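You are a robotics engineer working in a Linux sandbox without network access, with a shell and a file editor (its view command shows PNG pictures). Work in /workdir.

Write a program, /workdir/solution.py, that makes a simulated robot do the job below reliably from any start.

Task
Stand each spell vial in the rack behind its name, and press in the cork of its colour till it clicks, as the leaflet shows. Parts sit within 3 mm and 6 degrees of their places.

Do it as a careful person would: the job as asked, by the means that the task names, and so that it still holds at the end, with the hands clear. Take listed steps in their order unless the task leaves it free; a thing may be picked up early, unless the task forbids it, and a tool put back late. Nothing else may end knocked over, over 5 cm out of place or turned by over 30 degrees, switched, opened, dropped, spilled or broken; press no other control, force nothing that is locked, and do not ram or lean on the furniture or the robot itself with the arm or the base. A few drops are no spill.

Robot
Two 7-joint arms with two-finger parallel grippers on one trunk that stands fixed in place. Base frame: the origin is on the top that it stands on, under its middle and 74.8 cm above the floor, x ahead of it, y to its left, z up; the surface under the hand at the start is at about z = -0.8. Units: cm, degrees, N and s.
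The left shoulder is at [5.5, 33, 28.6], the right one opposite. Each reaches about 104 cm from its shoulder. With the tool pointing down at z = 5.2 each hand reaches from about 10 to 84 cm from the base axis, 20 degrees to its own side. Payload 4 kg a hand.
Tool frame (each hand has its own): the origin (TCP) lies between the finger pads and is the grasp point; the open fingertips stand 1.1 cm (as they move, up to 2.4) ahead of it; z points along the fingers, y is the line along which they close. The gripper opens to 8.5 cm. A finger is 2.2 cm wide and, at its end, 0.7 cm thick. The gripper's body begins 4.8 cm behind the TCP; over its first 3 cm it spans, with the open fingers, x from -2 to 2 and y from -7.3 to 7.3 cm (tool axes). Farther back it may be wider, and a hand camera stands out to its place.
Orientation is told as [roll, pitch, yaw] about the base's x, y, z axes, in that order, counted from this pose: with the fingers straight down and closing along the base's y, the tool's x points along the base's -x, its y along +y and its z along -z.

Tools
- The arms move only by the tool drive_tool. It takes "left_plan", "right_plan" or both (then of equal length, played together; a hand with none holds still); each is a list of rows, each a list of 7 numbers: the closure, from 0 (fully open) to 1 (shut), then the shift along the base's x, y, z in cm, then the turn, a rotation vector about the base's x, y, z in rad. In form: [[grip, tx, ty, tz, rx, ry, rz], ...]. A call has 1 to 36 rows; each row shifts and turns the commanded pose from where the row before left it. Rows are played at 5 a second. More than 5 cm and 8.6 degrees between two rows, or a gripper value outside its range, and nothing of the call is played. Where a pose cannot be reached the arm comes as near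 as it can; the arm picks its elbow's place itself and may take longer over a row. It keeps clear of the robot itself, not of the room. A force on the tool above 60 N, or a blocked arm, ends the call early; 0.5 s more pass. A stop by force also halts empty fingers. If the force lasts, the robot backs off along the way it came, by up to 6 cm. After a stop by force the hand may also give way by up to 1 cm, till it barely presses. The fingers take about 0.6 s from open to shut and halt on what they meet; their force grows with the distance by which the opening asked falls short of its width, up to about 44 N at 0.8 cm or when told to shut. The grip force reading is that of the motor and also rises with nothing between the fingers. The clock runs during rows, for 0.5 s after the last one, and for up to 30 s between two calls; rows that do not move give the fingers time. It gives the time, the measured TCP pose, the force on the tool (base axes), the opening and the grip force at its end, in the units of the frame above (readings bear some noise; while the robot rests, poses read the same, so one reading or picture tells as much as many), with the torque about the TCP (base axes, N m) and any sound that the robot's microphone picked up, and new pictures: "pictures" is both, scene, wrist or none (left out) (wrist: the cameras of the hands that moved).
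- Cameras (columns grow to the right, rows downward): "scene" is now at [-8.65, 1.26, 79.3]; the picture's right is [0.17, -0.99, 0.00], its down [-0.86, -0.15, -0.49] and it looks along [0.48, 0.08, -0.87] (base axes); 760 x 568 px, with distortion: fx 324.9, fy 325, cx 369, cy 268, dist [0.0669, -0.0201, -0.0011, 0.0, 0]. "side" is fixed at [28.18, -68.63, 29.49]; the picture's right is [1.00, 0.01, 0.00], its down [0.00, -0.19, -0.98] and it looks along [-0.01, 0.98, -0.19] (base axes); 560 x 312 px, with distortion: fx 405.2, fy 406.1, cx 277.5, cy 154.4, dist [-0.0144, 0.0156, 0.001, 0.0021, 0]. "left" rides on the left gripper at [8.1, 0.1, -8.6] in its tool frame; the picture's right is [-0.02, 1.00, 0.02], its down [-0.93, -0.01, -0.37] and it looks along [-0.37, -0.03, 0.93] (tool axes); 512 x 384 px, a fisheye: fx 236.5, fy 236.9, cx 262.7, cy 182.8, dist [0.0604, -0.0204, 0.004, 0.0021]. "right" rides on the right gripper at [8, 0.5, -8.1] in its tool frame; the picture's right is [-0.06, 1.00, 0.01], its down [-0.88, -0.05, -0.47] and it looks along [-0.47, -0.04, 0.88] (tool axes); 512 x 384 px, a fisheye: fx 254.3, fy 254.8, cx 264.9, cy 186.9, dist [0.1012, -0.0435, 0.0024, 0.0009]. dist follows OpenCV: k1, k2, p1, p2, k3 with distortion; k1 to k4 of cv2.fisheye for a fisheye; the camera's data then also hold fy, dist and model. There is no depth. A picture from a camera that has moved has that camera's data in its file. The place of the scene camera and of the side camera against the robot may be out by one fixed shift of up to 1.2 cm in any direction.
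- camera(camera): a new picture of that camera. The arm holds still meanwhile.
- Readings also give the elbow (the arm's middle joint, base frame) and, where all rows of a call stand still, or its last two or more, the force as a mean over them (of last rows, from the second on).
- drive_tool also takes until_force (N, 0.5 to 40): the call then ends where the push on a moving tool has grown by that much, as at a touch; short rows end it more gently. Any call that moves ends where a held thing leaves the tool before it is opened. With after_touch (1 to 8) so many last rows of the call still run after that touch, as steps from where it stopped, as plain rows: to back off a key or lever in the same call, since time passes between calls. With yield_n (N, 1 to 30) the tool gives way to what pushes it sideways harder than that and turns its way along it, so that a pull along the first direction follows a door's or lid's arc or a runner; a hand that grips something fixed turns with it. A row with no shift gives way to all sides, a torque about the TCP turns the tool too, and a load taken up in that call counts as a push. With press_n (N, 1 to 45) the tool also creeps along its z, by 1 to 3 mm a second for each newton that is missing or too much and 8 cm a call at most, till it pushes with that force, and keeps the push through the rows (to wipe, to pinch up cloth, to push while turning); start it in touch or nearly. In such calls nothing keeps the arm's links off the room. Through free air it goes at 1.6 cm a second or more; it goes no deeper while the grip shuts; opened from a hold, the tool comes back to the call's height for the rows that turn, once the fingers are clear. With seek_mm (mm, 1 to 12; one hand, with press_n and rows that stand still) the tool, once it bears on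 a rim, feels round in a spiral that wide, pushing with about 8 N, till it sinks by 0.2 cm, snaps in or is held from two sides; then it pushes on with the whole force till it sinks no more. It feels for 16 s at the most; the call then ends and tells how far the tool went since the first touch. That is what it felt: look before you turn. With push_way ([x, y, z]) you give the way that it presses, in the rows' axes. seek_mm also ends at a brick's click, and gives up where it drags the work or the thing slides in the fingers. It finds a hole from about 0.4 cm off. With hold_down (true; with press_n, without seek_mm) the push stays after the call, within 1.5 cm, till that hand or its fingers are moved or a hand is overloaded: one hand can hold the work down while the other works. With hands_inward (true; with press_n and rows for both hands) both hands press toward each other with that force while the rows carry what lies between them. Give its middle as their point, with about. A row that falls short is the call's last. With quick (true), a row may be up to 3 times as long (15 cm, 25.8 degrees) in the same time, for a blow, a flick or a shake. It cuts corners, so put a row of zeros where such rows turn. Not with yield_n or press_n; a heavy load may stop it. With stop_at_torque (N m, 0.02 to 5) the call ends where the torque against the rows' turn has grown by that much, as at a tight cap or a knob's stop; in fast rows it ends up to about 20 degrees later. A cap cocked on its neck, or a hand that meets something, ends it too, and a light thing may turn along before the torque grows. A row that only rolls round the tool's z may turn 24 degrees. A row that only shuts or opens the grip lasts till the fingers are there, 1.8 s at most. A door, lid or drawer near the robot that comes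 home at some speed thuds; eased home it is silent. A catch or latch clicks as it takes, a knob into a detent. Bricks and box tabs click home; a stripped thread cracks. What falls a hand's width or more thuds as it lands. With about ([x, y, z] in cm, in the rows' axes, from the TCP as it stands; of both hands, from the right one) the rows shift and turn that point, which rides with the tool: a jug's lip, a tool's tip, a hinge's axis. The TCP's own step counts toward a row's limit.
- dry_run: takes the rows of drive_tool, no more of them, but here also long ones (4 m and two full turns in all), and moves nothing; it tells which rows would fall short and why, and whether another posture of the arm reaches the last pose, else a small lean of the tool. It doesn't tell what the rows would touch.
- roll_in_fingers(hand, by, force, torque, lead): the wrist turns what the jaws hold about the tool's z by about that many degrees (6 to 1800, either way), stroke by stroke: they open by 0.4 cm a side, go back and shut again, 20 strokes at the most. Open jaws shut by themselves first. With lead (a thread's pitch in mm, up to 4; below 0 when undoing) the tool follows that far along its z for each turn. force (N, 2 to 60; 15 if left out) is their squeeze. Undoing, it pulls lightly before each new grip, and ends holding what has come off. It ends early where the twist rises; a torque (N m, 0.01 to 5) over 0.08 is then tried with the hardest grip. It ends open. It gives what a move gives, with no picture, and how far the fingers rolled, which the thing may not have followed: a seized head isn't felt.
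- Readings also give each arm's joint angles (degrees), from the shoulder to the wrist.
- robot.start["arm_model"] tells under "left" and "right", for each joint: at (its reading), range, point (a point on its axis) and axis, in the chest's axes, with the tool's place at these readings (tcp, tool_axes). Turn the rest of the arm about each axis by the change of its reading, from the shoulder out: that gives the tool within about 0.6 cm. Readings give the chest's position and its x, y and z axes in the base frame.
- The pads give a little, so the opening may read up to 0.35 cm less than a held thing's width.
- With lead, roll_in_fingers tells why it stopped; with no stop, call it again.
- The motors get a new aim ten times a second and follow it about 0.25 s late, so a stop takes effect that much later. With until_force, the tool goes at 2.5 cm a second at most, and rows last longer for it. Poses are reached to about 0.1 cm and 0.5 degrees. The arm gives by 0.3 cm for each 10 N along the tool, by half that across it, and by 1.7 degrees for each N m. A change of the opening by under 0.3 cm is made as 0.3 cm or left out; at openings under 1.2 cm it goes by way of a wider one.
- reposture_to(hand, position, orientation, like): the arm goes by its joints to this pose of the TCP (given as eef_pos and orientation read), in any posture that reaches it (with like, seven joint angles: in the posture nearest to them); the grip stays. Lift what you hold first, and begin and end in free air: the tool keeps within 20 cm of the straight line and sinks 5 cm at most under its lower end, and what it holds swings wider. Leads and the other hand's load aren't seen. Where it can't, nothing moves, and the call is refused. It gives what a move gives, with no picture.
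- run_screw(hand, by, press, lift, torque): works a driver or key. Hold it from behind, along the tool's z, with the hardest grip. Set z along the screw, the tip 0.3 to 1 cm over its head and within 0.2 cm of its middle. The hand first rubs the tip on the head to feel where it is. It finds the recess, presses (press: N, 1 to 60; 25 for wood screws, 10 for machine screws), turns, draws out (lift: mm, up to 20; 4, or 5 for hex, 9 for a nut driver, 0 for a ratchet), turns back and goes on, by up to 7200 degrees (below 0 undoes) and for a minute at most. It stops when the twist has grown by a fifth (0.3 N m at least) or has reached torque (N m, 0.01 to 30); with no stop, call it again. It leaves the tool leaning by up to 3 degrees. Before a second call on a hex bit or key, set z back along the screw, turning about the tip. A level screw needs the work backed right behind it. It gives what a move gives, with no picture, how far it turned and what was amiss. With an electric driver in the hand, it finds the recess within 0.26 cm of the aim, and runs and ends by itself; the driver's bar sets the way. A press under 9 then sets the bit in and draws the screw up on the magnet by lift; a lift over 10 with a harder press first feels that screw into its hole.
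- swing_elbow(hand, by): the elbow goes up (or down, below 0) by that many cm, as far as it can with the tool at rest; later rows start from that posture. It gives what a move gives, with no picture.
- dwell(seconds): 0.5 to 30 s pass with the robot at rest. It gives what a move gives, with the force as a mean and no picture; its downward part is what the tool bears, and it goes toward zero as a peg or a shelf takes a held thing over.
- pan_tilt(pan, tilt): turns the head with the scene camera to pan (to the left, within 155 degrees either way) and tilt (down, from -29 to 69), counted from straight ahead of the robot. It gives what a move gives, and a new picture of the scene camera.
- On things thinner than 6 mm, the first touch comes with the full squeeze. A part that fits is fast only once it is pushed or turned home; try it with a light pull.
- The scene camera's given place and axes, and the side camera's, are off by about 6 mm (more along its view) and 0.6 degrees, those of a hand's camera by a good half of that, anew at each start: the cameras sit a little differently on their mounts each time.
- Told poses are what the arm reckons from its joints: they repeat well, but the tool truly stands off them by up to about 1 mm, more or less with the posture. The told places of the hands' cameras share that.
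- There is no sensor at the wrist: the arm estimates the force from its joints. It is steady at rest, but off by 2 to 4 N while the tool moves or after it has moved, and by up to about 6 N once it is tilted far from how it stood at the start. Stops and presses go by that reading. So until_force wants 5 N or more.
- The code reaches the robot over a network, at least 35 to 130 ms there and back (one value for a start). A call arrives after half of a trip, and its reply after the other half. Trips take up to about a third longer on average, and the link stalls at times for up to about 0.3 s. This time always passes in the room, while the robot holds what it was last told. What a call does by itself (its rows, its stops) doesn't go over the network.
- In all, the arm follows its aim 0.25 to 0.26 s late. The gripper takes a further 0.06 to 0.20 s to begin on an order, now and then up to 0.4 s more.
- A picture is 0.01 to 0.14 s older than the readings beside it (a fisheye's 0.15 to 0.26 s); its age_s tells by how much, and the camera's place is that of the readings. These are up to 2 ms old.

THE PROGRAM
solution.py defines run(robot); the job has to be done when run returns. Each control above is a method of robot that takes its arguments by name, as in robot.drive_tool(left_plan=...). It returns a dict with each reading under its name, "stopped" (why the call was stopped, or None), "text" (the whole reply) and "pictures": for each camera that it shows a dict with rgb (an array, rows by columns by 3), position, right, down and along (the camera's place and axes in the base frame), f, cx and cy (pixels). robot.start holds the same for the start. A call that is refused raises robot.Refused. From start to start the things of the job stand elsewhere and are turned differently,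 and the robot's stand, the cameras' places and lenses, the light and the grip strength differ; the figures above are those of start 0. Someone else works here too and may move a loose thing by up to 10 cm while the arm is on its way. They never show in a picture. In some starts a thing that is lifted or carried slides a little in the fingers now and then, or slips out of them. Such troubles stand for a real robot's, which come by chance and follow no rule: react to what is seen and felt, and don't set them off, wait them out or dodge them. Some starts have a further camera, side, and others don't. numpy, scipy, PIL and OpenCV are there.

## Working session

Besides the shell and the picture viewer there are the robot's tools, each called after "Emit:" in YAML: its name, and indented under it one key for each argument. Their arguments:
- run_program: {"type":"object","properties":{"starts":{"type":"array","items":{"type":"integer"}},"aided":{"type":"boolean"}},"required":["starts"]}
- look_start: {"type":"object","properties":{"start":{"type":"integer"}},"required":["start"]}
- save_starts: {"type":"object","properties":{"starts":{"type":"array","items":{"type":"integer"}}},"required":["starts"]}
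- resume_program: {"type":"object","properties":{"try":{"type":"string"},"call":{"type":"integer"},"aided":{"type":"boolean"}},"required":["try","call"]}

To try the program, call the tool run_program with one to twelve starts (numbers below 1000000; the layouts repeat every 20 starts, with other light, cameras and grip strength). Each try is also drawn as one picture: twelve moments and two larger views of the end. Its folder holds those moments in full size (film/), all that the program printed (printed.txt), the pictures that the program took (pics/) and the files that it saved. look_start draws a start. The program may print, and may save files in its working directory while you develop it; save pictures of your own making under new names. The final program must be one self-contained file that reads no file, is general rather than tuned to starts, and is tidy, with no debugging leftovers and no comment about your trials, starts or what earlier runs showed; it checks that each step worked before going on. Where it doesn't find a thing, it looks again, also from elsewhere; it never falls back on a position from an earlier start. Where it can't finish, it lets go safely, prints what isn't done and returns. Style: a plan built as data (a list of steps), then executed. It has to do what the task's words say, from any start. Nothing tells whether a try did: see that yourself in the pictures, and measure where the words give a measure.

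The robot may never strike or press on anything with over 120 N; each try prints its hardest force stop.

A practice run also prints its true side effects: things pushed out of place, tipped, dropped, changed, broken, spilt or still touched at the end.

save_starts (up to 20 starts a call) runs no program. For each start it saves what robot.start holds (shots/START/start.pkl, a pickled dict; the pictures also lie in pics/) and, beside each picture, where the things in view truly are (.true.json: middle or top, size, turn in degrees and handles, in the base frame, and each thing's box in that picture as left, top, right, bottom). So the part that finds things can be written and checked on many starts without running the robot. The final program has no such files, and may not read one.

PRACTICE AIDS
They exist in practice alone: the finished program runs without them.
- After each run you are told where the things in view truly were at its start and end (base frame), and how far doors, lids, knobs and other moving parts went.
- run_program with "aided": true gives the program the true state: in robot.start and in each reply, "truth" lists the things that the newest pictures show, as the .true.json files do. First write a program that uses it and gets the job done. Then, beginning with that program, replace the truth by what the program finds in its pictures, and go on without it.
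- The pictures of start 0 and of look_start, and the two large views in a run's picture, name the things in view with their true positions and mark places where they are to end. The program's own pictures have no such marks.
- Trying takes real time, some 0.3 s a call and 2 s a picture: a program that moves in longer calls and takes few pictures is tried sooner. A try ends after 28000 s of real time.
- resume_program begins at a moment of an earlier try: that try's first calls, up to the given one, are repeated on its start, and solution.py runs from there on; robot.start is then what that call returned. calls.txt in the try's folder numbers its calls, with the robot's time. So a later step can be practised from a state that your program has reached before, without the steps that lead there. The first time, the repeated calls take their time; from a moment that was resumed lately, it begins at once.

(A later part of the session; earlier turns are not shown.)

Emit:
run_program:
  starts: [1,2,3,4,5,6,7,9,11,12]
  aided: true

```text
start 1: the program crashed; ended at 94 s after 39 calls; force stops 0; side effects: none; picture: runs/008_start1/film.png
truly, at the start (base frame, cm): salt vial middle [30.3, 30.3, 2.8], turned -83.0 degrees; ash vial middle [39.5, -22.1, 2.8], turned -73.0 degrees; sage vial middle [34.5, 27.9, 2.8], turned 98.0 degrees; rose vial middle [23.6, -22.3, 2.8], turned -66.0 degrees; lavender vial middle [38.2, 34.3, 2.8], turned -100.0 degrees; marigold vial middle [50.3, -17.0, 2.8], turned -85.0 degrees; black cork middle [17.7, 4.4, 0.3], turned -105.0 degrees; white cork middle [20.9, 20.0, 0.3], turned -124.0 degrees; green cork middle [23.4, -0.1, 0.3], turned -93.0 degrees; red cork middle [22.1, 11.7, 0.3], turned -77.0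 degrees; purple cork middle [47.0, 10.5, 0.3], turned -25.0 degrees; yellow cork middle [47.2, -9.1, 0.3], turned -101.0 degrees; leaflet middle [61.8, 6.6, 12.3], turned -93.0 degrees; vial rack middle [35.2, 7.4, 0.9], turned -93.0 degrees
truly, at the end (base frame, cm): salt vial middle [30.3, 30.3, 2.8], turned -83.0 degrees; ash vial middle [39.5, -22.1, 2.8], turned -73.0 degrees; sage vial middle [34.5, 27.9, 2.8], turned 98.0 degrees; rose vial middle [23.6, -22.3, 2.8], turned -66.0 degrees; lavender vial middle [38.2, 34.3, 2.8], turned -100.0 degrees; marigold vial middle [50.3, -17.0, 2.8], turned -85.0 degrees; black cork middle [17.7, 4.4, 0.3], turned -105.0 degrees; white cork middle [20.9, 20.0, 0.3], turned -124.0 degrees; green cork middle [23.4, -0.1, 0.3], turned -93.0 degrees; red cork middle [22.1, 11.7, 0.3], turned -77.0 degrees; purple cork middle [47.0, 10.5, 0.3], turned -25.0 degrees; yellow cork middle [47.2, -9.1, 0.3], turned -101.0 degrees
=-0.1, roll=-0.1) 6.01 {'name': 'salt vial', 'centre': [30.3, 30.3, 2.8], 'size': [2.5, 2.5, 7.5], 'yaw': -83.0, 'tilt': 0, 'foot_top_z': [-0.9, 6.6]}
    None camera ('trouble', ('vial', 'salt')) ['taken']
  state {'name': 'salt vial', 'centre': [30.3, 30.3, 2.8], 'size': [2.5, 2.5, 7.5], 'yaw': -83.0, 'tilt': 0, 'foot_top_z': [-0.9, 6.6]}
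TROUBLE 84.2 ('trouble', ('vial', 'salt')) no grasp
    None camera ('trouble', ('vial', 'salt')) ['taken']
  state Pose(pos=array([30.36,  1.  , 44.77]), yaw=4.2, tilt=-0.1, roll=-0.1) 6.01 {'name': 'salt vial', 'centre': [30.3, 30.3, 2.8], 'size': [2.5, 2.5, 7.5], 'yaw': -83.0, 'tilt': 0, 'foot_top_z': [-0.9, 6.6]}
    None camera ('trouble', ('vial', 'salt')) ['taken']
  state {'name': 'salt vial', 'centre': [30.3, 30.3, 2.8], 'size': [2.5, 2.5, 7.5], 'yaw': -83.0, 'tilt': 0, 'foot_top_z': [-0.9, 6.6]}
TROUBLE 89.3 ('trouble', ('vial', 'salt')) no grasp
    None camera ('trouble', ('vial', 'salt')) ['taken']
  state Pose(pos=array([30.33,  1.  , 50.76]), yaw=4.2, tilt=-0.1, roll=-0.1) 6.01 {'name': 'salt vial', 'centre': [30.3, 30.3, 2.8], 'size': [2.5, 2.5, 7.5], 'yaw': -83.0, 'tilt': 0, 'foot_top_z': [-0.9, 6.6]}
    93.6 drive_tool ('trouble', ('vial', 'salt')) ['right hand out of reach, approached as far as the arm can: row 1 (row 1: joint 6 at its end (1 is at the shoulder); short by 1.9 cm and 0.0 degrees)']
Traceback (most recent call last):
  File "solution.py", line 540, in run
    try: s.do(key); break
         ~~~~^^^^^
  File "solution.py", line 505, in do
    _,arm,g=min(opts,key=lambda o:o[0]); s.pick(arm,key,g)
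                                         ~~~~~~^^^^^^^^^^^
  File "solution.py", line 469, in pick
    else: raise Trouble('no grasp')
          ^^^^^^^^^^^^^^^^^^^^^^^^^
<run_path>.Trouble: no grasp

During handling of the above exception, another exception occurred:

Traceback (most recent call last):
  File "solution.py", line 548, in run
    arm.load=None; arm.set_gap(6); arm.follow([arm.pose.shifted(6*UP)],picture=True); s.held=None
                                   ~~~~~~~~~~^^^^^^^^^^^^^^^^^^^^^^^^^^^^^^^^^^^^^^^
  File "solution.py", line 316, in follow
    raise Trouble(f"the {self.hand} arm fell short of its goal")
<run_path>.Trouble: the right arm fell short of its goal

start 2: the program ran to its end; ended at 448 s after 213 calls; force stops 0; side effects: none; picture: runs/008_start2/film.png
truly, at the start (base frame, cm): salt vial middle [9.3, 20.2, 3.0], turned -99.0 degrees; ash vial middle [41.2, -21.9, 3.0], turned -67.0 degrees; sage vial middle [29.8, 30.6, 3.0], turned -135.0 degrees; rose vial middle [18.5, -25.9, 3.0], turned -56.0 degrees; lavender vial middle [20.1, 24.7, 3.0], turned 100.0 degrees; marigold vial middle [41.6, -16.2, 3.0], turned -75.0 degrees; black cork middle [14.2, -2.6, 0.5], turned 15.0 degrees; white cork middle [15.6, 16.4, 0.5], turned -81.0 degrees; green cork middle [27.7, -23.2, 0.5], turned -114.0 degrees; red cork middle [21.2, 0.5, 0.5], turned -101.0 degrees; purple cork middle [40.1, 5.2, 0.5], turned -84.0 degrees; yellow cork middle [37.9, -2.9, 0.5], turned -54.0 degrees; leaflet middle [54.0, 10.0, 12.5], turned -91.0 degrees; vial rack middle [30.0, 2.0, 1.1], turned -92.0 degrees; votive candle middle [41.7, -51.8, 1.0], turned -136.0 degrees
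truly, at the end (base frame, cm): salt vial middle [32.0, 14.4, 4.0], turned -158.0 degrees; ash vial middle [31.8, 9.4, 4.0], turned -67.0 degrees; sage vial middle [31.7, 4.4, 4.0], turned 164.0 degrees; rose vial middle [31.5, -0.6, 4.0], turned 109.0 degrees; lavender vial middle [31.4, -5.6, 4.0], turned 10.0 degrees; marigold vial middle [31.2, -10.6, 4.0], turned -121.0 degrees; black cork middle [32.0, 14.4, 7.9], turned 14.0 degrees; white cork middle [31.8, 9.4, 7.9], turned -126.0 degrees; green cork middle [31.7, 4.4, 7.9], turned -117.0 degrees; red cork middle [31.5, -0.6, 7.9], turned -55.0 degrees; purple cork middle [31.4, -5.6, 7.9], turned -145.0 degrees; yellow cork middle [31.2, -10.6, 7.9], turned -74.0 degrees; vial rack middle [30.0, 2.0, 1.1], turned -92.0 degrees; leaflet middle [54.0, 10.0, 12.5], turned -91.0 degrees; candle cup middle [25.0, -48.5, 0.5], turned -103.0 degrees; votive candle middle [41.7, -51.8, 1.0], turned -136.0 degrees
 as was asked; the commanded pose now lies on the row's line, as far along as the tool got"]
   top 0.24
    401.0 drive_tool ('press', ('cork', 'lavender')) ['heard: snap']
   pressed 0.07 [-3.6, 3.3, 37.9] [-0.15 -0.05 -2.1 ] SNAP
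  -> {'name': 'purple cork', 'centre': [31.4, -5.6, 7.9], 'size': [2.6, 2.6, 2.4], 'yaw': -145.0, 'tilt': 0, 'foot_top_z': [6.7, 9.1]} [31.4  -5.6   6.65]
('cork', 'marigold') left 1.0 Pose(pos=array([38.22332672, -2.91129082,  2.60740728]), yaw=-2.0, tilt=15, roll=0.0)
MOVED ('around', ('cork', 'marigold')) yellow cork [37.9 -2.9 -0.7] {'name': 'yellow cork', 'centre': [40.2, -9.8, 0.5], 'size': [2.6, 2.6, 2.4], 'yaw': -60.0, 'tilt': 0, 'foot_top_z': [-0.7, 1.7]}
TROUBLE 412.6 ('around', ('cork', 'marigold')) moved
    None camera ('trouble', ('cork', 'marigold')) ['taken']
  state Pose(pos=array([39.95, -2.97,  9.38]), yaw=-1.6, tilt=15.1, roll=0.1) 4.61 {'name': 'yellow cork', 'centre': [40.2, -9.8, 0.5], 'size': [2.6, 2.6, 2.4], 'yaw': -60.0, 'tilt': 0, 'foot_top_z': [-0.7, 1.7]}
    None camera ('trouble', ('cork', 'marigold')) ['taken']
  state {'name': 'yellow cork', 'centre': [40.2, -9.8, 0.5], 'size': [2.6, 2.6, 2.4], 'yaw': -60.0, 'tilt': 0, 'foot_top_z': [-0.7, 1.7]}
('cork', 'marigold') left 0.17 Pose(pos=array([40.2 , -9.8 ,  2.65]), yaw=13.0, tilt=0, roll=0.0)
   inhand ('gripped', ('cork', 'marigold')) 426.9 [0.04 0.07 2.14] tilt 0 gap 2.55 z [-0.7, 1.7] q [47.3, 50.5, -6.8, 84.0, 7.3, 45.9, 110.7]
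   inhand ('over', ('cork', 'marigold')) 430.6 [-0.04  0.02  2.18] tilt 1 gap 2.55 z [10.2, 12.6] q [52.8, 36.9, -11.8, 88.5, 8.8, 55.7, 114.6]
   inhand ('near', ('cork', 'marigold')) 432.2 [-0.09  0.    2.19] tilt 1 gap 2.55 z [8.3, 10.7] q [52.9, 38.3, -11.7, 90.1, 9.3, 52.8, 114.1]
    434.4 drive_tool ('insert', ('cork', 'marigold')) ["stopped in row 8 (left hand): the force on the tool changed by as much as was asked; the commanded pose now lies on the row's line, as far along as the tool got"]
   left 0.15
    441.9 drive_tool ('press', ('cork', 'marigold')) ["stopped in row 7 (left hand): the force on the tool changed by as much as was asked; the commanded pose now lies on the row's line, as far along as the tool got"]
   top 0.26
    443.8 drive_tool ('press', ('cork', 'marigold')) ['heard: snap']
   pressed 0.11 [0.0, 1.1, 16.2] [ 0.03  0.01 -1.05] SNAP
  -> {'name': 'yellow cork', 'centre': [31.2, -10.6, 7.9], 'size': [2.6, 2.6, 2.4], 'yaw': -74.0, 'tilt': 0, 'foot_top_z': [6.7, 9.1]} [ 31.2  -10.6    6.65]

start 3: the program ran to its end; ended at 86 s after 27 calls; force stops 0; side effects: sv salt is still touched; picture: runs/008_start3/film.png
truly, at the start (base frame, cm): salt vial middle [5.2, 22.4, 3.3], turned -63.0 degrees; ash vial middle [46.2, -5.6, 3.3], turned -78.0 degrees; sage vial middle [13.6, 27.5, 3.3], turned 160.0 degrees; rose vial middle [18.6, -14.5, 3.3], turned 55.0 degrees; lavender vial middle [30.2, 34.3, 3.3], turned -70.0 degrees; marigold vial middle [45.8, -11.2, 3.3], turned -122.0 degrees; black cork middle [17.3, 9.4, 0.7], turned 37.0 degrees; white cork middle [24.1, 31.6, 0.7], turned 173.0 degrees; green cork middle [18.9, -3.4, 0.7], turned -87.0 degrees; red cork middle [18.7, 14.8, 0.7], turned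 -117.0 degrees; purple cork middle [38.7, 29.7, 0.7], turned 23.0 degrees; yellow cork middle [45.5, 8.0, 0.7], turned -85.0 degrees; vial rack middle [31.8, 10.2, 1.3], turned -76.0 degrees; leaflet middle [58.6, 13.9, 12.8], turned -76.0 degrees
truly, at the end (base frame, cm): salt vial middle [5.2, 22.3, 6.2], turned -63.0 degrees; ash vial middle [46.2, -5.6, 3.3], turned -78.0 degrees; sage vial middle [13.6, 27.5, 3.3], turned 160.0 degrees; rose vial middle [18.6, -14.5, 3.3], turned 55.0 degrees; lavender vial middle [30.2, 34.3, 3.3], turned -70.0 degrees; marigold vial middle [45.8, -11.2, 3.3], turned -122.0 degrees; black cork middle [17.3, 9.4, 0.7], turned 37.0 degrees; white cork middle [24.1, 31.6, 0.7], turned 173.0 degrees; green cork middle [18.9, -3.4, 0.7], turned -87.0 degrees; red cork middle [18.7, 14.8, 0.7], turned -117.0 degrees; purple cork middle [38.7, 29.7, 0.7], turned 23.0 degrees; yellow cork middle [45.5, 8.0, 0.7], turned -85.0 degrees; vial rack middle [31.8, 10.2, 1.3], turned -76.0 degrees
2.3 [52.3, 25.5, 3.7, 76.6, -1.6, 77.8, 131.3] [46.3, 1.9, 1.6, 45.1, -0.2, 108.0, 131.3] Pose(pos=array([32.45, -6.48, 64.08]), yaw=-6.6, tilt=-16.2, roll=19.4)
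5.3 [20.0, 18.5, 43.9, 94.8, -13.3, 72.2, -153.4] [14.1, 2.1, 4.1, 44.8, 0.0, 108.3, -153.3] Pose(pos=array([42.97, 26.27, 64.04]), yaw=-38.9, tilt=-22.0, roll=11.9)
[56.0, 15.1, -4.2, 85.0, 1.0, 79.9, 128.8]
  q [52.4, 17.4, 0.4, 96.3, 0.0, 66.2, 132.0]
  q [51.1, 34.2, -4.7, 77.6, -16.6, 79.8, 123.5]
  q [64.3, 32.4, 13.3, 95.5, -9.0, 52.9, 76.4]
  q [76.9, 22.1, 31.3, 98.5, -12.8, 62.7, 12.6]
  q [77.6, 34.9, 7.1, 98.6, 19.9, 43.0, 92.8]
[39.3, 14.9, -2.9, 85.1, 0.8, 79.7, 129.1]
  q [33.3, -4.0, -0.2, 121.5, -0.2, 63.0, 123.0]
  q [31.8, 13.5, -1.5, 110.7, -21.7, 66.0, 123.1]
  q [42.3, 15.2, 6.3, 125.0, -2.7, 39.9, 61.8]
  q [44.5, 0.1, 7.7, 124.0, 0.0, 55.9, -10.5]
  q [57.9, 22.6, -4.6, 122.9, 31.9, 39.6, 62.9]
('vial', 'salt') right 3.37 Pose(pos=array([ 4.89599386, 22.10642469,  5.75630779]), yaw=44.0, tilt=-25, roll=0.0)
   inhand ('gripped', ('vial', 'salt')) 82.3 [0.83 0.01 2.4 ] tilt 0 gap 2.47 z [-0.5, 7.0] q [99.9, 43.2, -4.0, 100.7, 49.3, 32.0, 80.0]
TROUBLE 83.5 ('over', ('vial', 'salt')) the right arm has no clear way to its goal
    None camera ('trouble', ('vial', 'salt')) ['taken']
  state Pose(pos=array([ 5.02, 22.17,  8.79]), yaw=44.0, tilt=-24.9, roll=0.1) 2.47 {'name': 'salt vial', 'centre': [5.2, 22.3, 6.2], 'size': [2.5, 2.5, 7.5], 'yaw': -63.0, 'tilt': 0, 'foot_top_z': [2.5, 10.0]}

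start 4: the program ran to its end; ended at 89 s after 27 calls; force stops 0; side effects: sv salt is still touched; picture: runs/008_start4/film.png
truly, at the start (base frame, cm): salt vial middle [6.4, 22.3, 3.1], turned -53.0 degrees; ash vial middle [27.9, -22.8, 3.1], turned -79.0 degrees; sage vial middle [14.0, 31.5, 3.1], turned 15.0 degrees; rose vial middle [18.7, -16.3, 3.1], turned -116.0 degrees; lavender vial middle [28.0, 26.7, 3.1], turned -134.0 degrees; marigold vial middle [37.9, -15.8, 3.1], turned -104.0 degrees; black cork middle [15.9, 7.8, 0.5], turned -93.0 degrees; white cork middle [20.4, 25.9, 0.5], turned -162.0 degrees; green cork middle [11.4, -4.3, 0.5], turned -58.0 degrees; red cork middle [13.5, 16.9, 0.5], turned -115.0 degrees; purple cork middle [36.7, 4.2, 0.5], turned -54.0 degrees; yellow cork middle [35.8, -4.0, 0.5], turned -51.0 degrees; leaflet middle [53.1, 4.9, 12.6], turned -90.0 degrees; vial rack middle [26.9, 6.2, 1.1], turned -92.0 degrees
truly, at the end (base frame, cm): salt vial middle [6.5, 22.2, 6.1], turned -53.0 degrees; ash vial middle [27.9, -22.8, 3.1], turned -79.0 degrees; sage vial middle [14.0, 31.5, 3.1], turned 15.0 degrees; rose vial middle [18.7, -16.3, 3.1], turned -116.0 degrees; lavender vial middle [28.0, 26.7, 3.1], turned -134.0 degrees; marigold vial middle [37.9, -15.8, 3.1], turned -104.0 degrees; black cork middle [15.9, 7.8, 0.5], turned -93.0 degrees; white cork middle [20.4, 25.9, 0.5], turned -162.0 degrees; green cork middle [11.4, -4.3, 0.5], turned -58.0 degrees; red cork middle [13.5, 16.9, 0.5], turned -115.0 degrees; purple cork middle [36.7, 4.2, 0.5], turned -54.0 degrees; yellow cork middle [35.8, -4.0, 0.5], turned -51.0 degrees; vial rack middle [26.9, 6.2, 1.1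], turned -92.0 degrees
2.1 [49.4, 24.3, 0.0, 74.0, 0.1, 81.6, 130.6] [43.5, 2.1, -1.5, 44.7, 0.0, 108.2, 130.5] Pose(pos=array([32.47, -6.4 , 64.09]), yaw=-7.2, tilt=-15.9, roll=19.5)
7.8 [-101.2, -29.6, -55.6, 120.1, -24.6, 78.8, -125.5] [-0.6, 2.5, -12.3, 44.5, 1.4, 108.2, -126.5] Pose(pos=array([42.94, 26.33, 64.03]), yaw=-66.9, tilt=-14.0, roll=20.7)
[59.6, 15.2, -3.2, 84.8, 0.9, 80.1, 129.0]
  q [57.5, 8.4, -1.6, 108.7, 0.3, 62.8, 109.0]
  q [53.3, 24.7, -2.6, 94.3, -22.2, 67.4, 112.2]
  q [67.8, 25.6, 11.9, 108.6, -7.2, 46.5, 55.5]
  q [83.3, 13.2, 27.8, 110.2, -7.1, 58.2, -14.2]
  q [80.6, 33.3, 5.0, 102.2, 20.9, 47.6, 72.3]
[48.6, 15.1, -4.5, 85.0, 1.1, 79.9, 128.9]
  q [40.7, -4.1, -1.5, 122.0, -0.1, 62.1, 129.8]
  q [44.2, 13.9, 0.5, 110.7, -20.9, 67.7, 128.4]
  q [50.1, 15.1, 3.9, 125.4, -2.1, 39.4, 67.4]
  q [51.2, 0.4, 5.6, 124.2, 0.1, 55.5, -3.8]
  q [68.7, 21.4, -5.0, 125.9, 34.4, 36.6, 65.1]
('vial', 'salt') right 3.16 Pose(pos=array([ 6.09091657, 22.01177504,  5.55630779]), yaw=43.0, tilt=-25, roll=0.0)
   inhand ('gripped', ('vial', 'salt')) 85.3 [ 0.47 -0.05  2.41] tilt 0 gap 2.49 z [-0.7, 6.8] q [100.8, 43.4, -1.4, 101.2, 47.9, 30.9, 80.4]
TROUBLE 86.5 ('over', ('vial', 'salt')) the right arm has no clear way to its goal
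    None camera ('trouble', ('vial', 'salt')) ['taken']
  state Pose(pos=array([ 6.01, 21.91,  8.5 ]), yaw=43.1, tilt=-25.2, roll=-0.3) 2.49 {'name': 'salt vial', 'centre': [6.5, 22.2, 6.1], 'size': [2.5, 2.5, 7.5], 'yaw': -53.0, 'tilt': 0, 'foot_top_z': [2.3, 9.8]}

start 5: the program crashed; ended at 227 s after 110 calls; force stops 0; side effects: none; picture: runs/008_start5/film.png
truly, at the start (base frame, cm): salt vial middle [30.8, 23.7, 3.2], turned 72.0 degrees; ash vial middle [17.6, -22.8, 3.2], turned 47.0 degrees; sage vial middle [33.2, 14.6, 3.2], turned 152.0 degrees; rose vial middle [1.3, -12.8, 3.2], turned -108.0 degrees; lavender vial middle [46.7, 14.6, 3.2], turned -141.0 degrees; marigold vial middle [13.0, -20.2, 3.2], turned 86.0 degrees; black cork middle [11.7, 1.5, 0.7], turned -113.0 degrees; white cork middle [23.8, 15.8, 0.7], turned -106.0 degrees; green cork middle [10.1, -6.4, 0.7], turned -126.0 degrees; red cork middle [20.2, 12.7, 0.7], turned -138.0 degrees; purple cork middle [33.9, -9.8, 0.7], turned -156.0 degrees; yellow cork middle [29.2, -13.4, 0.7], turned -141.0 degrees; leaflet middle [47.5, -15.1, 12.7], turned -122.0 degrees; vial rack middle [26.8, -4.9, 1.3], turned -136.0 degrees
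truly, at the end (base frame, cm): salt vial middle [30.8, 23.7, 3.2], turned 72.0 degrees; ash vial middle [33.3, -0.9, 4.2], turned 80.0 degrees; sage vial middle [29.7, -4.3, 4.2], turned 121.0 degrees; rose vial middle [26.2, -7.7, 4.2], turned 161.0 degrees; lavender vial middle [22.5, -11.3, 4.2], turned 175.0 degrees; marigold vial middle [18.9, -14.7, 4.2], turned -139.0 degrees; black cork middle [11.7, 1.5, 0.7], turned -113.0 degrees; white cork middle [23.8, 15.8, 0.7], turned -106.0 degrees; green cork middle [10.1, -6.4, 0.7], turned -126.0 degrees; red cork middle [20.2, 12.7, 0.7], turned -138.0 degrees; purple cork middle [33.9, -9.8, 0.7], turned -156.0 degrees; yellow cork middle [29.2, -13.4, 0.7], turned -141.0 degrees; vial rack middle [26.8, -4.9, 1.3], turned -136.0 degrees; leaflet middle [47.5, -15.1, 12.7], turned -122.0 degrees
rouble', ('cork', 'ash')) ['right hand would fall short: row 2, 3, 4, 5, 6, 7, 8 (row 2: the arm would meet the other arm; short by 2.9 cm and 1.0 degrees; another posture of the arm reaches the las']
    None dry_run ('trouble', ('cork', 'ash')) ['right hand would fall short: row 2, 3, 4, 5, 6, 7, 8, 9, 10, 11, 12, 13, 14, 15, 16, 17, 18, 19, 20, 21, 22, 23, 24, 25, 26 (row 2: the arm would meet the other arm; shor']
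    None dry_run ('trouble', ('cork', 'ash')) ['right hand would fall short: row 2, 3, 4, 5, 6, 7, 8, 9 (row 2: the arm would meet the other arm; short by 2.4 cm and 6.0 degrees; another posture of the arm reaches the ']
    None dry_run ('trouble', ('cork', 'ash')) ['right hand would fall short: row 3, 4, 5, 6, 7, 8, 9, 10, 11, 12, 13, 14, 15, 16, 17, 18, 19, 20, 21, 22, 23, 24, 25, 26, 27, 28 (row 3: the arm would meet the other arm;']
TROUBLE 222.0 ('trouble', ('cork', 'ash')) no grasp
    None camera ('trouble', ('cork', 'ash')) ['taken']
  state Pose(pos=array([30.76,  0.73, 38.81]), yaw=3.5, tilt=0.0, roll=0.1) 6.02 {'name': 'white cork', 'centre': [23.8, 15.8, 0.7], 'size': [2.6, 2.6, 2.4], 'yaw': -106.0, 'tilt': 0, 'foot_top_z': [-0.5, 1.9]}
    227.4 drive_tool ('trouble', ('cork', 'ash')) ['right hand out of reach, approached as far as the arm can: row 1 (row 1: the arm would meet the other arm; short by 2.4 cm and 0.0 degrees)']
Traceback (most recent call last):
  File "solution.py", line 540, in run
    try: s.do(key); break
         ~~~~^^^^^
  File "solution.py", line 505, in do
    _,arm,g=min(opts,key=lambda o:o[0]); s.pick(arm,key,g)
                                         ~~~~~~^^^^^^^^^^^
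  File "solution.py", line 469, in pick
    else: raise Trouble('no grasp')
          ^^^^^^^^^^^^^^^^^^^^^^^^^
<run_path>.Trouble: no grasp

During handling of the above exception, another exception occurred:

Traceback (most recent call last):
  File "solution.py", line 548, in run
    arm.load=None; arm.set_gap(6); arm.follow([arm.pose.shifted(6*UP)],picture=True); s.held=None
                                   ~~~~~~~~~~^^^^^^^^^^^^^^^^^^^^^^^^^^^^^^^^^^^^^^^
  File "solution.py", line 316, in follow
    raise Trouble(f"the {self.hand} arm fell short of its goal")
<run_path>.Trouble: the right arm fell short of its goal

start 6: the program crashed; ended at 236 s after 112 calls; force stops 0; side effects: none; picture: runs/008_start6/film.png
truly, at the start (base frame, cm): salt vial middle [24.3, 23.1, 3.3], turned -126.0 degrees; ash vial middle [3.3, -21.6, 3.3], turned -160.0 degrees; sage vial middle [48.0, 10.0, 3.3], turned -131.0 degrees; rose vial middle [14.0, -26.8, 3.3], turned -74.0 degrees; lavender vial middle [37.7, 22.4, 3.3], turned -96.0 degrees; marigold vial middle [18.6, -22.6, 3.3], turned -119.0 degrees; black cork middle [18.4, -4.4, 0.8], turned -108.0 degrees; white cork middle [26.4, 9.2, 0.8], turned -122.0 degrees; green cork middle [11.4, -4.3, 0.8], turned -135.0 degrees; red cork middle [22.1, 4.4, 0.8], turned 168.0 degrees; purple cork middle [37.1, -6.0, 0.8], turned -137.0 degrees; yellow cork middle [33.6, -17.2, 0.8], turned -123.0 degrees; leaflet middle [48.3, -18.3, 12.8], turned -123.0 degrees; vial rack middle [27.0, -5.0, 1.4], turned -121.0 degrees
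truly, at the end (base frame, cm): salt vial middle [24.3, 23.1, 3.3], turned -126.0 degrees; ash vial middle [32.3, 0.6, 4.3], turned -130.0 degrees; sage vial middle [29.7, -3.7, 4.3], turned -40.0 degrees; rose vial middle [27.1, -8.0, 4.3], turned 77.0 degrees; lavender vial middle [24.5, -12.2, 4.3], turned -5.0 degrees; marigold vial middle [21.9, -16.5, 4.3], turned 32.0 degrees; black cork middle [18.4, -4.4, 0.8], turned -108.0 degrees; white cork middle [26.4, 9.2, 0.8], turned -122.0 degrees; green cork middle [11.4, -4.3, 0.8], turned -135.0 degrees; red cork middle [22.1, 4.4, 0.8], turned 168.0 degrees; purple cork middle [37.1, -6.0, 0.8], turned -137.0 degrees; yellow cork middle [33.6, -17.2, 0.8], turned -123.0 degrees; vial rack middle [27.0, -5.0, 1.4], turned -121.0 degrees; leaflet middle [48.3, -18.3, 12.8], turned -123.0 degrees
'trouble', ('cork', 'ash')) ['right hand would fall short: row 2, 3, 4, 5, 6 (row 2: the arm would meet the other arm; short by 2.6 cm and 1.0 degrees; another posture of the arm reaches the last pose']
    None dry_run ('trouble', ('cork', 'ash')) ['right hand would fall short: row 2, 3, 4, 5, 6, 7, 8, 9, 10, 11, 12 (row 2: the arm would meet the other arm; short by 0.4 cm and 3.0 degrees; another posture of the arm ']
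    None dry_run ('trouble', ('cork', 'ash')) ['right hand would fall short: row 4, 5, 6, 7, 8, 9, 10, 11, 12, 13, 14, 15, 16, 17, 18, 19, 20, 21, 22, 23, 24, 25, 26, 27, 28 (row 4: the arm would meet the other arm; sh']
    None dry_run ('trouble', ('cork', 'ash')) ['right hand would fall short: row 5, 6, 7, 8, 9, 10, 11, 12, 13, 14, 15, 16, 17, 18, 19, 20, 21, 22, 23, 24, 25, 26, 27, 28, 29, 30, 31, 32, 33, 34, 35 (row 5: the arm wou']
TROUBLE 231.1 ('trouble', ('cork', 'ash')) no grasp
    None camera ('trouble', ('cork', 'ash')) ['taken']
  state Pose(pos=array([31.01,  0.53, 38.77]), yaw=3.0, tilt=0.0, roll=0.0) 6.0 {'name': 'white cork', 'centre': [26.4, 9.2, 0.8], 'size': [2.6, 2.6, 2.4], 'yaw': -122.0, 'tilt': 0, 'foot_top_z': [-0.4, 2.0]}
    235.8 drive_tool ('trouble', ('cork', 'ash')) ['right hand out of reach, approached as far as the arm can: row 1 (row 1: the arm would meet the other arm; short by 2.5 cm and 0.0 degrees)']
Traceback (most recent call last):
  File "solution.py", line 540, in run
    try: s.do(key); break
         ~~~~^^^^^
  File "solution.py", line 505, in do
    _,arm,g=min(opts,key=lambda o:o[0]); s.pick(arm,key,g)
                                         ~~~~~~^^^^^^^^^^^
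  File "solution.py", line 469, in pick
    else: raise Trouble('no grasp')
          ^^^^^^^^^^^^^^^^^^^^^^^^^
<run_path>.Trouble: no grasp

During handling of the above exception, another exception occurred:

Traceback (most recent call last):
  File "solution.py", line 548, in run
    arm.load=None; arm.set_gap(6); arm.follow([arm.pose.shifted(6*UP)],picture=True); s.held=None
                                   ~~~~~~~~~~^^^^^^^^^^^^^^^^^^^^^^^^^^^^^^^^^^^^^^^
  File "solution.py", line 316, in follow
    raise Trouble(f"the {self.hand} arm fell short of its goal")
<run_path>.Trouble: the right arm fell short of its goal

start 7: the program ran to its end; ended at 494 s after 213 calls; force stops 0; side effects: none; picture: runs/008_start7/film.png
truly, at the start (base frame, cm): salt vial middle [15.7, 22.8, 3.6], turned -81.0 degrees; ash vial middle [45.6, -19.4, 3.6], turned -88.0 degrees; sage vial middle [45.7, 44.3, 3.6], turned -135.0 degrees; rose vial middle [37.3, -11.1, 3.6], turned -67.0 degrees; lavender vial middle [30.5, 34.8, 3.6], turned -111.0 degrees; marigold vial middle [48.2, -7.2, 3.6], turned -115.0 degrees; black cork middle [29.8, 11.0, 1.1], turned -91.0 degrees; white cork middle [21.4, 24.3, 1.1], turned -132.0 degrees; green cork middle [27.8, -8.3, 1.1], turned -59.0 degrees; red cork middle [22.7, 17.9, 1.1], turned -86.0 degrees; purple cork middle [50.0, 27.4, 1.1], turned -77.0 degrees; yellow cork middle [44.8, 7.8, 1.1], turned -123.0 degrees; vial rack middle [36.9, 11.7, 1.7], turned -91.0 degrees; leaflet middle [63.3, 11.7, 13.1], turned -91.0 degrees
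truly, at the end (base frame, cm): salt vial middle [38.8, 24.2, 4.6], turned -111.0 degrees; ash vial middle [38.6, 19.2, 4.6], turned -133.0 degrees; sage vial middle [38.5, 14.2, 4.6], turned -59.0 degrees; rose vial middle [38.4, 9.1, 4.6], turned -9.0 degrees; lavender vial middle [38.3, 4.2, 4.6], turned -7.0 degrees; marigold vial middle [38.2, -0.8, 4.6], turned -55.0 degrees; black cork middle [38.8, 24.2, 8.5], turned -57.0 degrees; white cork middle [38.6, 19.2, 8.5], turned -146.0 degrees; green cork middle [38.5, 14.2, 8.5], turned -104.0 degrees; red cork middle [38.4, 9.1, 8.5], turned -75.0 degrees; purple cork middle [38.3, 4.2, 8.5], turned -2.0 degrees; yellow cork middle [38.2, -0.8, 8.5], turned -137.0 degrees; vial rack middle [36.9, 11.7, 1.7], turned -91.0 degrees; leaflet middle [63.3, 11.7, 13.1], turned -91.0 degrees; candle cup middle [33.6, -35.5, 1.1], turned -52.0 degrees; votive candle middle [38.7, -41.0, 1.6], turned -119.0 degrees
25]), yaw=-31.0, tilt=0, roll=0.0)
   inhand ('gripped', ('cork', 'lavender')) 434.5 [0.08 0.   2.11] tilt 0 gap 2.6 z [-0.1, 2.3] q [36.9, 48.2, 46.4, 107.7, -48.3, 46.4, -113.2]
   inhand ('over', ('cork', 'lavender')) 446.2 [0.01 0.05 2.17] tilt 0 gap 2.6 z [10.8, 13.2] q [28.5, 29.2, -18.3, 103.0, 11.4, 49.7, 83.7]
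   inhand ('near', ('cork', 'lavender')) 447.8 [0.   0.03 2.13] tilt 0 gap 2.6 z [9.0, 11.4] q [29.1, 31.1, -17.8, 104.0, 12.3, 46.9, 82.9]
    450.0 drive_tool ('insert', ('cork', 'lavender')) ["stopped in row 8 (left hand): the force on the tool changed by as much as was asked; the commanded pose now lies on the row's line, as far along as the tool got"]
   left 0.14
    457.6 drive_tool ('press', ('cork', 'lavender')) ["stopped in row 8 (left hand): the force on the tool changed by as much as was asked; the commanded pose now lies on the row's line, as far along as the tool got"]
   top 0.12
    459.7 drive_tool ('press', ('cork', 'lavender')) ['heard: snap']
   pressed -0.05 [-1.7, 0.8, 20.0] [-0.02  0.   -1.05] SNAP
  -> {'name': 'purple cork', 'centre': [38.3, 4.2, 8.5], 'size': [2.6, 2.6, 2.4], 'yaw': -2.0, 'tilt': 0, 'foot_top_z': [7.3, 9.7]} [38.3   4.2   7.25]
('cork', 'marigold') left 1.17 Pose(pos=array([45.11391377,  7.87826749,  3.20740728]), yaw=14.0, tilt=15, roll=0.0)
   inhand ('gripped', ('cork', 'marigold')) 472.8 [-0.31  0.05  2.14] tilt 1 gap 2.6 z [-0.2, 2.3] q [10.2, 51.9, -27.1, 89.5, 13.3, 53.9, 127.3]
   inhand ('over', ('cork', 'marigold')) 476.9 [-0.19  0.03  2.18] tilt 0 gap 2.6 z [10.8, 13.2] q [20.6, 44.1, -34.5, 83.3, 13.2, 69.2, 125.7]
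   inhand ('near', ('cork', 'marigold')) 478.4 [-0.29 -0.01  2.21] tilt 0 gap 2.6 z [8.9, 11.3] q [21.3, 45.3, -33.0, 84.2, 13.1, 66.8, 126.3]
    480.5 drive_tool ('insert', ('cork', 'marigold')) ["stopped in row 7 (left hand): the force on the tool changed by as much as was asked; the commanded pose now lies on the row's line, as far along as the tool got"]
   left 0.17
    488.6 drive_tool ('press', ('cork', 'marigold')) ["stopped in row 8 (left hand): the force on the tool changed by as much as was asked; the commanded pose now lies on the row's line, as far along as the tool got"]
   top 0.12
    490.6 drive_tool ('press', ('cork', 'marigold')) ['heard: snap']
   pressed -0.03 [-0.8, 2.0, 15.3] [-0.03  0.07 -1.05] SNAP
  -> {'name': 'yellow cork', 'centre': [38.2, -0.8, 8.5], 'size': [2.6, 2.6, 2.4], 'yaw': -137.0, 'tilt': 0, 'foot_top_z': [7.3, 9.7]} [38.2  -0.8   7.25]

start 9: the program ran to its end; ended at 465 s after 208 calls; force stops 0; side effects: none; picture: runs/008_start9/film.png
truly, at the start (base frame, cm): salt vial middle [22.9, 35.7, 2.8], turned -46.0 degrees; ash vial middle [36.6, -9.0, 2.8], turned -73.0 degrees; sage vial middle [49.7, 43.9, 2.8], turned 110.0 degrees; rose vial middle [29.1, -10.6, 2.8], turned -97.0 degrees; lavender vial middle [42.5, 36.4, 2.8], turned -103.0 degrees; marigold vial middle [43.3, -10.0, 2.8], turned -113.0 degrees; black cork middle [21.1, 7.9, 0.2], turned -123.0 degrees; white cork middle [18.6, 16.2, 0.2], turned -87.0 degrees; green cork middle [28.2, -1.0, 0.2], turned -130.0 degrees; red cork middle [26.9, 19.8, 0.2], turned -67.0 degrees; purple cork middle [47.3, 24.8, 0.2], turned 131.0 degrees; yellow cork middle [47.1, 6.7, 0.2], turned -105.0 degrees; vial rack middle [37.7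, 15.2, 0.8], turned -85.0 degrees; leaflet middle [61.2, 8.3, 12.3], turned -93.0 degrees
truly, at the end (base frame, cm): salt vial middle [38.2, 27.8, 3.8], turned -30.0 degrees; ash vial middle [38.7, 22.8, 3.8], turned -133.0 degrees; sage vial middle [39.1, 17.8, 3.8], turned -160.0 degrees; rose vial middle [39.6, 12.8, 3.8], turned -38.0 degrees; lavender vial middle [40.0, 7.9, 3.8], turned 2.0 degrees; marigold vial middle [40.5, 2.9, 3.8], turned -53.0 degrees; black cork middle [38.2, 27.8, 7.7], turned -92.0 degrees; white cork middle [38.7, 22.8, 7.7], turned -85.0 degrees; green cork middle [39.1, 17.8, 7.7], turned -130.0 degrees; red cork middle [39.6, 12.8, 7.7], turned -112.0 degrees; purple cork middle [40.0, 7.9, 7.7], turned -50.0 degrees; yellow cork middle [40.5, 2.9, 7.7], turned -91.0 degrees; vial rack middle [37.7, 15.2, 0.8], turned -85.0 degrees; leaflet middle [61.2, 8.3, 12.3], turned -93.0 degrees
.3 , 24.8 ,  2.35]), yaw=-130.0, tilt=0, roll=0.0)
   inhand ('gripped', ('cork', 'lavender')) 405.1 [0.06 0.11 2.08] tilt 0 gap 2.56 z [-1.0, 1.5] q [28.8, 41.9, 25.6, 111.8, -31.3, 33.3, -32.2]
   inhand ('over', ('cork', 'lavender')) 414.8 [ 0.01 -0.04  2.11] tilt 0 gap 2.56 z [10.0, 12.4] q [26.5, 28.6, -13.5, 105.3, 8.6, 47.2, 85.4]
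   inhand ('near', ('cork', 'lavender')) 416.4 [ 0.01 -0.03  2.1 ] tilt 0 gap 2.56 z [8.1, 10.5] q [26.9, 30.5, -13.1, 106.7, 9.4, 44.1, 84.6]
    418.6 drive_tool ('insert', ('cork', 'lavender')) ["stopped in row 8 (left hand): the force on the tool changed by as much as was asked; the commanded pose now lies on the row's line, as far along as the tool got"]
   left 0.08
    426.2 drive_tool ('press', ('cork', 'lavender')) ["stopped in row 8 (left hand): the force on the tool changed by as much as was asked; the commanded pose now lies on the row's line, as far along as the tool got"]
   top 0.08
    430.0 drive_tool ('press', ('cork', 'lavender')) ['heard: snap']
   pressed -0.09 [-3.2, 1.3, 32.8] [-0.11  0.07 -1.75] SNAP
  -> {'name': 'purple cork', 'centre': [40.0, 7.9, 7.7], 'size': [2.6, 2.6, 2.4], 'yaw': -50.0, 'tilt': 0, 'foot_top_z': [6.5, 8.9]} [40.    7.9   6.45]
('cork', 'marigold') left 1.1 Pose(pos=array([47.1 ,  6.7 ,  2.35]), yaw=35.0, tilt=0, roll=0.0)
   inhand ('gripped', ('cork', 'marigold')) 442.6 [ 0.06 -0.03  2.07] tilt 1 gap 2.56 z [-1.0, 1.5] q [23.3, 46.3, -14.3, 97.1, 16.3, 38.8, 98.9]
   inhand ('over', ('cork', 'marigold')) 446.4 [ 0.06 -0.04  2.15] tilt 1 gap 2.56 z [9.9, 12.4] q [30.5, 32.4, -15.2, 98.7, 10.5, 50.5, 79.6]
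   inhand ('near', ('cork', 'marigold')) 447.9 [ 0.06 -0.06  2.08] tilt 1 gap 2.56 z [8.1, 10.6] q [31.0, 34.2, -14.8, 99.6, 11.1, 47.9, 78.9]
    450.1 drive_tool ('insert', ('cork', 'marigold')) ["stopped in row 8 (left hand): the force on the tool changed by as much as was asked; the commanded pose now lies on the row's line, as far along as the tool got"]
   left 0.14
    457.6 drive_tool ('press', ('cork', 'marigold')) ["stopped in row 8 (left hand): the force on the tool changed by as much as was asked; the commanded pose now lies on the row's line, as far along as the tool got"]
   top 0.08
    461.4 drive_tool ('press', ('cork', 'marigold')) ['heard: snap']
   pressed -0.08 [-2.6, 2.2, 29.5] [-0.03  0.2  -1.75] SNAP
  -> {'name': 'yellow cork', 'centre': [40.5, 2.9, 7.7], 'size': [2.6, 2.6, 2.4], 'yaw': -91.0, 'tilt': 0, 'foot_top_z': [6.5, 8.9]} [40.5   2.9   6.45]

start 11: the program ran to its end; ended at 491 s after 212 calls; force stops 0; side effects: none; picture: runs/008_start11/film.png
truly, at the start (base frame, cm): salt vial middle [26.1, 41.9, 3.5], turned 177.0 degrees; ash vial middle [40.7, -1.4, 3.5], turned -83.0 degrees; sage vial middle [32.0, 41.3, 3.5], turned 144.0 degrees; rose vial middle [14.7, 0.5, 3.5], turned -118.0 degrees; lavender vial middle [44.3, 41.7, 3.5], turned 117.0 degrees; marigold vial middle [47.6, -3.4, 3.5], turned -102.0 degrees; black cork middle [17.1, 18.6, 0.9], turned -55.0 degrees; white cork middle [21.9, 20.1, 0.9], turned -113.0 degrees; green cork middle [19.8, 11.5, 0.9], turned -130.0 degrees; red cork middle [25.6, 26.2, 0.9], turned -128.0 degrees; purple cork middle [41.1, 35.8, 0.9], turned 1.0 degrees; yellow cork middle [43.3, 4.4, 0.9], turned -101.0 degrees; vial rack middle [33.9,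 16.6, 1.5], turned -95.0 degrees; leaflet middle [61.6, 23.5, 13.0], turned -92.0 degrees
truly, at the end (base frame, cm): salt vial middle [36.7, 28.9, 4.5], turned -122.0 degrees; ash vial middle [36.3, 23.9, 4.5], turned -26.0 degrees; sage vial middle [35.7, 19.0, 4.5], turned 114.0 degrees; rose vial middle [35.3, 14.0, 4.5], turned -57.0 degrees; lavender vial middle [34.9, 9.0, 4.5], turned -169.0 degrees; marigold vial middle [34.4, 4.0, 4.5], turned -41.0 degrees; black cork middle [36.7, 28.9, 8.3], turned -55.0 degrees; white cork middle [36.3, 23.9, 8.3], turned -140.0 degrees; green cork middle [35.7, 19.0, 8.3], turned -176.0 degrees; red cork middle [35.3, 14.0, 8.3], turned -173.0 degrees; purple cork middle [34.9, 9.0, 8.3], turned 121.0 degrees; yellow cork middle [34.4, 4.0, 8.3], turned -114.0 degrees; vial rack middle [33.9, 16.6, 1.5], turned -95.0 degrees; leaflet middle [61.6, 23.5, 13.0], turned -92.0 degrees; candle cup middle [33.1, -32.6, 0.9], turned -86.0 degrees
41.1 , 35.8 ,  3.05]), yaw=-80.0, tilt=0, roll=0.0)
   inhand ('gripped', ('cork', 'lavender')) 428.9 [ 0.01 -0.    2.1 ] tilt 0 gap 2.55 z [-0.3, 2.1] q [12.8, 36.0, 23.9, 124.6, -33.0, 25.8, -62.7]
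   inhand ('over', ('cork', 'lavender')) 439.5 [0.05 0.04 2.11] tilt 0 gap 2.55 z [10.7, 13.1] q [21.7, 24.1, -23.6, 113.5, 13.4, 45.0, 86.8]
   inhand ('near', ('cork', 'lavender')) 441.1 [ 0.08 -0.08  2.09] tilt 0 gap 2.55 z [8.9, 11.3] q [22.7, 26.1, -22.7, 114.8, 14.9, 41.7, 85.3]
    443.3 drive_tool ('insert', ('cork', 'lavender')) ["stopped in row 8 (left hand): the force on the tool changed by as much as was asked; the commanded pose now lies on the row's line, as far along as the tool got"]
   left 0.09
    451.3 drive_tool ('press', ('cork', 'lavender')) ["stopped in row 8 (left hand): the force on the tool changed by as much as was asked; the commanded pose now lies on the row's line, as far along as the tool got"]
   top 0.09
    454.3 drive_tool ('press', ('cork', 'lavender')) ['heard: snap']
   pressed -0.1 [-3.3, 2.0, 29.0] [-0.1   0.01 -1.4 ] SNAP
  -> {'name': 'purple cork', 'centre': [34.9, 9.0, 8.3], 'size': [2.6, 2.6, 2.4], 'yaw': 121.0, 'tilt': 0, 'foot_top_z': [7.1, 9.5]} [34.9   9.    7.15]
('cork', 'marigold') left 0.32 Pose(pos=array([43.3 ,  4.4 ,  3.05]), yaw=10.0, tilt=0, roll=0.0)
   inhand ('gripped', ('cork', 'marigold')) 467.3 [ 0.05 -0.01  2.14] tilt 0 gap 2.6 z [-0.3, 2.1] q [21.2, 46.0, -25.2, 100.8, 28.8, 39.4, 107.7]
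   inhand ('over', ('cork', 'marigold')) 471.2 [0.07 0.   2.13] tilt 1 gap 2.6 z [10.8, 13.2] q [20.0, 29.9, -36.3, 107.8, 23.4, 49.6, 117.1]
   inhand ('near', ('cork', 'marigold')) 472.8 [0.09 0.02 2.17] tilt 1 gap 2.6 z [8.8, 11.3] q [21.3, 31.8, -35.0, 109.3, 25.2, 46.5, 115.2]
    475.1 drive_tool ('insert', ('cork', 'marigold')) ["stopped in row 8 (left hand): the force on the tool changed by as much as was asked; the commanded pose now lies on the row's line, as far along as the tool got"]
   left 0.12
    483.3 drive_tool ('press', ('cork', 'marigold')) ["stopped in row 8 (left hand): the force on the tool changed by as much as was asked; the commanded pose now lies on the row's line, as far along as the tool got"]
   top 0.1
    487.5 drive_tool ('press', ('cork', 'marigold')) ['heard: snap']
   pressed -0.1 [-3.5, 3.1, 36.1] [-0.15  0.09 -1.75] SNAP
  -> {'name': 'yellow cork', 'centre': [34.4, 4.0, 8.3], 'size': [2.6, 2.6, 2.4], 'yaw': -114.0, 'tilt': 0, 'foot_top_z': [7.1, 9.5]} [34.4   4.    7.15]

start 12: the program ran to its end; ended at 430 s after 195 calls; force stops 0; side effects: none; picture: runs/008_start12/film.png
truly, at the start (base frame, cm): salt vial middle [9.3, 13.9, 2.9], turned 155.0 degrees; ash vial middle [28.3, -16.0, 2.9], turned -91.0 degrees; sage vial middle [24.5, 41.0, 2.9], turned 166.0 degrees; rose vial middle [34.9, -11.6, 2.9], turned -80.0 degrees; lavender vial middle [16.2, 31.9, 2.9], turned -88.0 degrees; marigold vial middle [44.0, -15.4, 2.9], turned -108.0 degrees; black cork middle [16.5, 7.6, 0.4], turned -59.0 degrees; white cork middle [11.7, 25.3, 0.4], turned -87.0 degrees; green cork middle [9.7, 2.4, 0.4], turned -51.0 degrees; red cork middle [10.9, 8.5, 0.4], turned -68.0 degrees; purple cork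 middle [36.2, 10.4, 0.4], turned -113.0 degrees; yellow cork middle [42.6, 2.5, 0.4], turned -81.0 degrees; leaflet middle [54.2, 10.2, 12.4], turned -76.0 degrees; vial rack middle [28.3, 8.8, 1.0], turned -77.0 degrees; votive candle middle [49.4, -38.8, 0.9], turned -25.0 degrees
truly, at the end (base frame, cm): salt vial middle [27.0, 21.4, 3.9], turned 155.0 degrees; ash vial middle [28.2, 16.5, 3.9], turned -105.0 degrees; sage vial middle [29.3, 11.7, 3.9], turned 180.0 degrees; rose vial middle [30.4, 6.8, 3.9], turned -125.0 degrees; lavender vial middle [31.5, 1.9, 3.9], turned -148.0 degrees; marigold vial middle [32.7, -3.0, 3.9], turned -138.0 degrees; black cork middle [27.0, 21.4, 7.8], turned -42.0 degrees; white cork middle [28.2, 16.5, 7.8], turned -178.0 degrees; green cork middle [29.3, 11.7, 7.8], turned -96.0 degrees; red cork middle [30.4, 6.8, 7.8], turned 22.0 degrees; purple cork middle [31.5, 1.9, 7.8], turned -159.0 degrees; yellow cork middle [32.7, -3.0, 7.8], turned -51.0 degrees; vial rack middle [28.3, 8.8, 1.0], turned -77.0 degrees; leaflet middle [54.2, 10.2, 12.4], turned -76.0 degrees; candle cup middle [37.9, -39.9, 0.4], turned -88.0 degrees; votive candle middle [49.4, -38.8, 0.9], turned -25.0 degrees
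740728]), yaw=13.0, tilt=15, roll=0.0)
   inhand ('gripped', ('cork', 'lavender')) 367.9 [-0.21 -0.01  2.16] tilt 0 gap 2.56 z [-0.8, 1.6] q [37.4, 59.0, -24.6, 72.0, 12.3, 64.2, 133.6]
   inhand ('over', ('cork', 'lavender')) 372.5 [-0.16  0.05  2.17] tilt 0 gap 2.56 z [10.1, 12.6] q [29.0, 33.0, -20.5, 101.1, -4.9, 51.0, 104.2]
   inhand ('near', ('cork', 'lavender')) 374.1 [-0.17  0.05  2.13] tilt 0 gap 2.56 z [8.3, 10.7] q [29.1, 34.8, -20.4, 102.3, -4.5, 48.0, 104.5]
    376.3 drive_tool ('insert', ('cork', 'lavender')) ["stopped in row 8 (right hand): the force on the tool changed by as much as was asked; the commanded pose now lies on the row's line, as far along as the tool got"]
   left 0.14
    384.1 drive_tool ('press', ('cork', 'lavender')) ["stopped in row 8 (right hand): the force on the tool changed by as much as was asked; the commanded pose now lies on the row's line, as far along as the tool got"]
   top 0.18
    386.1 drive_tool ('press', ('cork', 'lavender')) ['heard: snap']
   pressed -0.01 [-1.5, -2.3, 19.1] [-0.06 -0.   -1.05] SNAP
  -> {'name': 'purple cork', 'centre': [31.5, 1.9, 7.8], 'size': [2.6, 2.6, 2.4], 'yaw': -159.0, 'tilt': 0, 'foot_top_z': [6.6, 9.0]} [31.5   1.9   6.55]
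('cork', 'marigold') left 0.17 Pose(pos=array([42.6 ,  2.5 ,  2.55]), yaw=28.0, tilt=0, roll=0.0)
   inhand ('gripped', ('cork', 'marigold')) 407.4 [ 0.01 -0.05  2.15] tilt 0 gap 2.59 z [-0.8, 1.6] q [42.6, 43.7, 4.4, 100.4, -5.0, 36.0, 116.6]
   inhand ('over', ('cork', 'marigold')) 411.8 [ 0.06 -0.02  2.16] tilt 0 gap 2.59 z [10.1, 12.5] q [62.9, 30.3, 13.9, 101.0, -8.8, 50.0, 77.0]
   inhand ('near', ('cork', 'marigold')) 413.4 [-0.04 -0.02  2.15] tilt 0 gap 2.59 z [8.3, 10.7] q [62.5, 32.0, 13.2, 102.3, -9.2, 47.1, 77.3]
    415.6 drive_tool ('insert', ('cork', 'marigold')) ["stopped in row 8 (left hand): the force on the tool changed by as much as was asked; the commanded pose now lies on the row's line, as far along as the tool got"]
   left 0.17
    423.1 drive_tool ('press', ('cork', 'marigold')) ["stopped in row 8 (left hand): the force on the tool changed by as much as was asked; the commanded pose now lies on the row's line, as far along as the tool got"]
   top 0.17
    426.0 drive_tool ('press', ('cork', 'marigold')) ['heard: snap']
   pressed -0.0 [-0.6, 2.7, 24.4] [-0.07  0.03 -1.4 ] SNAP
  -> {'name': 'yellow cork', 'centre': [32.7, -3.0, 7.8], 'size': [2.6, 2.6, 2.4], 'yaw': -51.0, 'tilt': 0, 'foot_top_z': [6.6, 9.0]} [32.7  -3.    6.55]
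```

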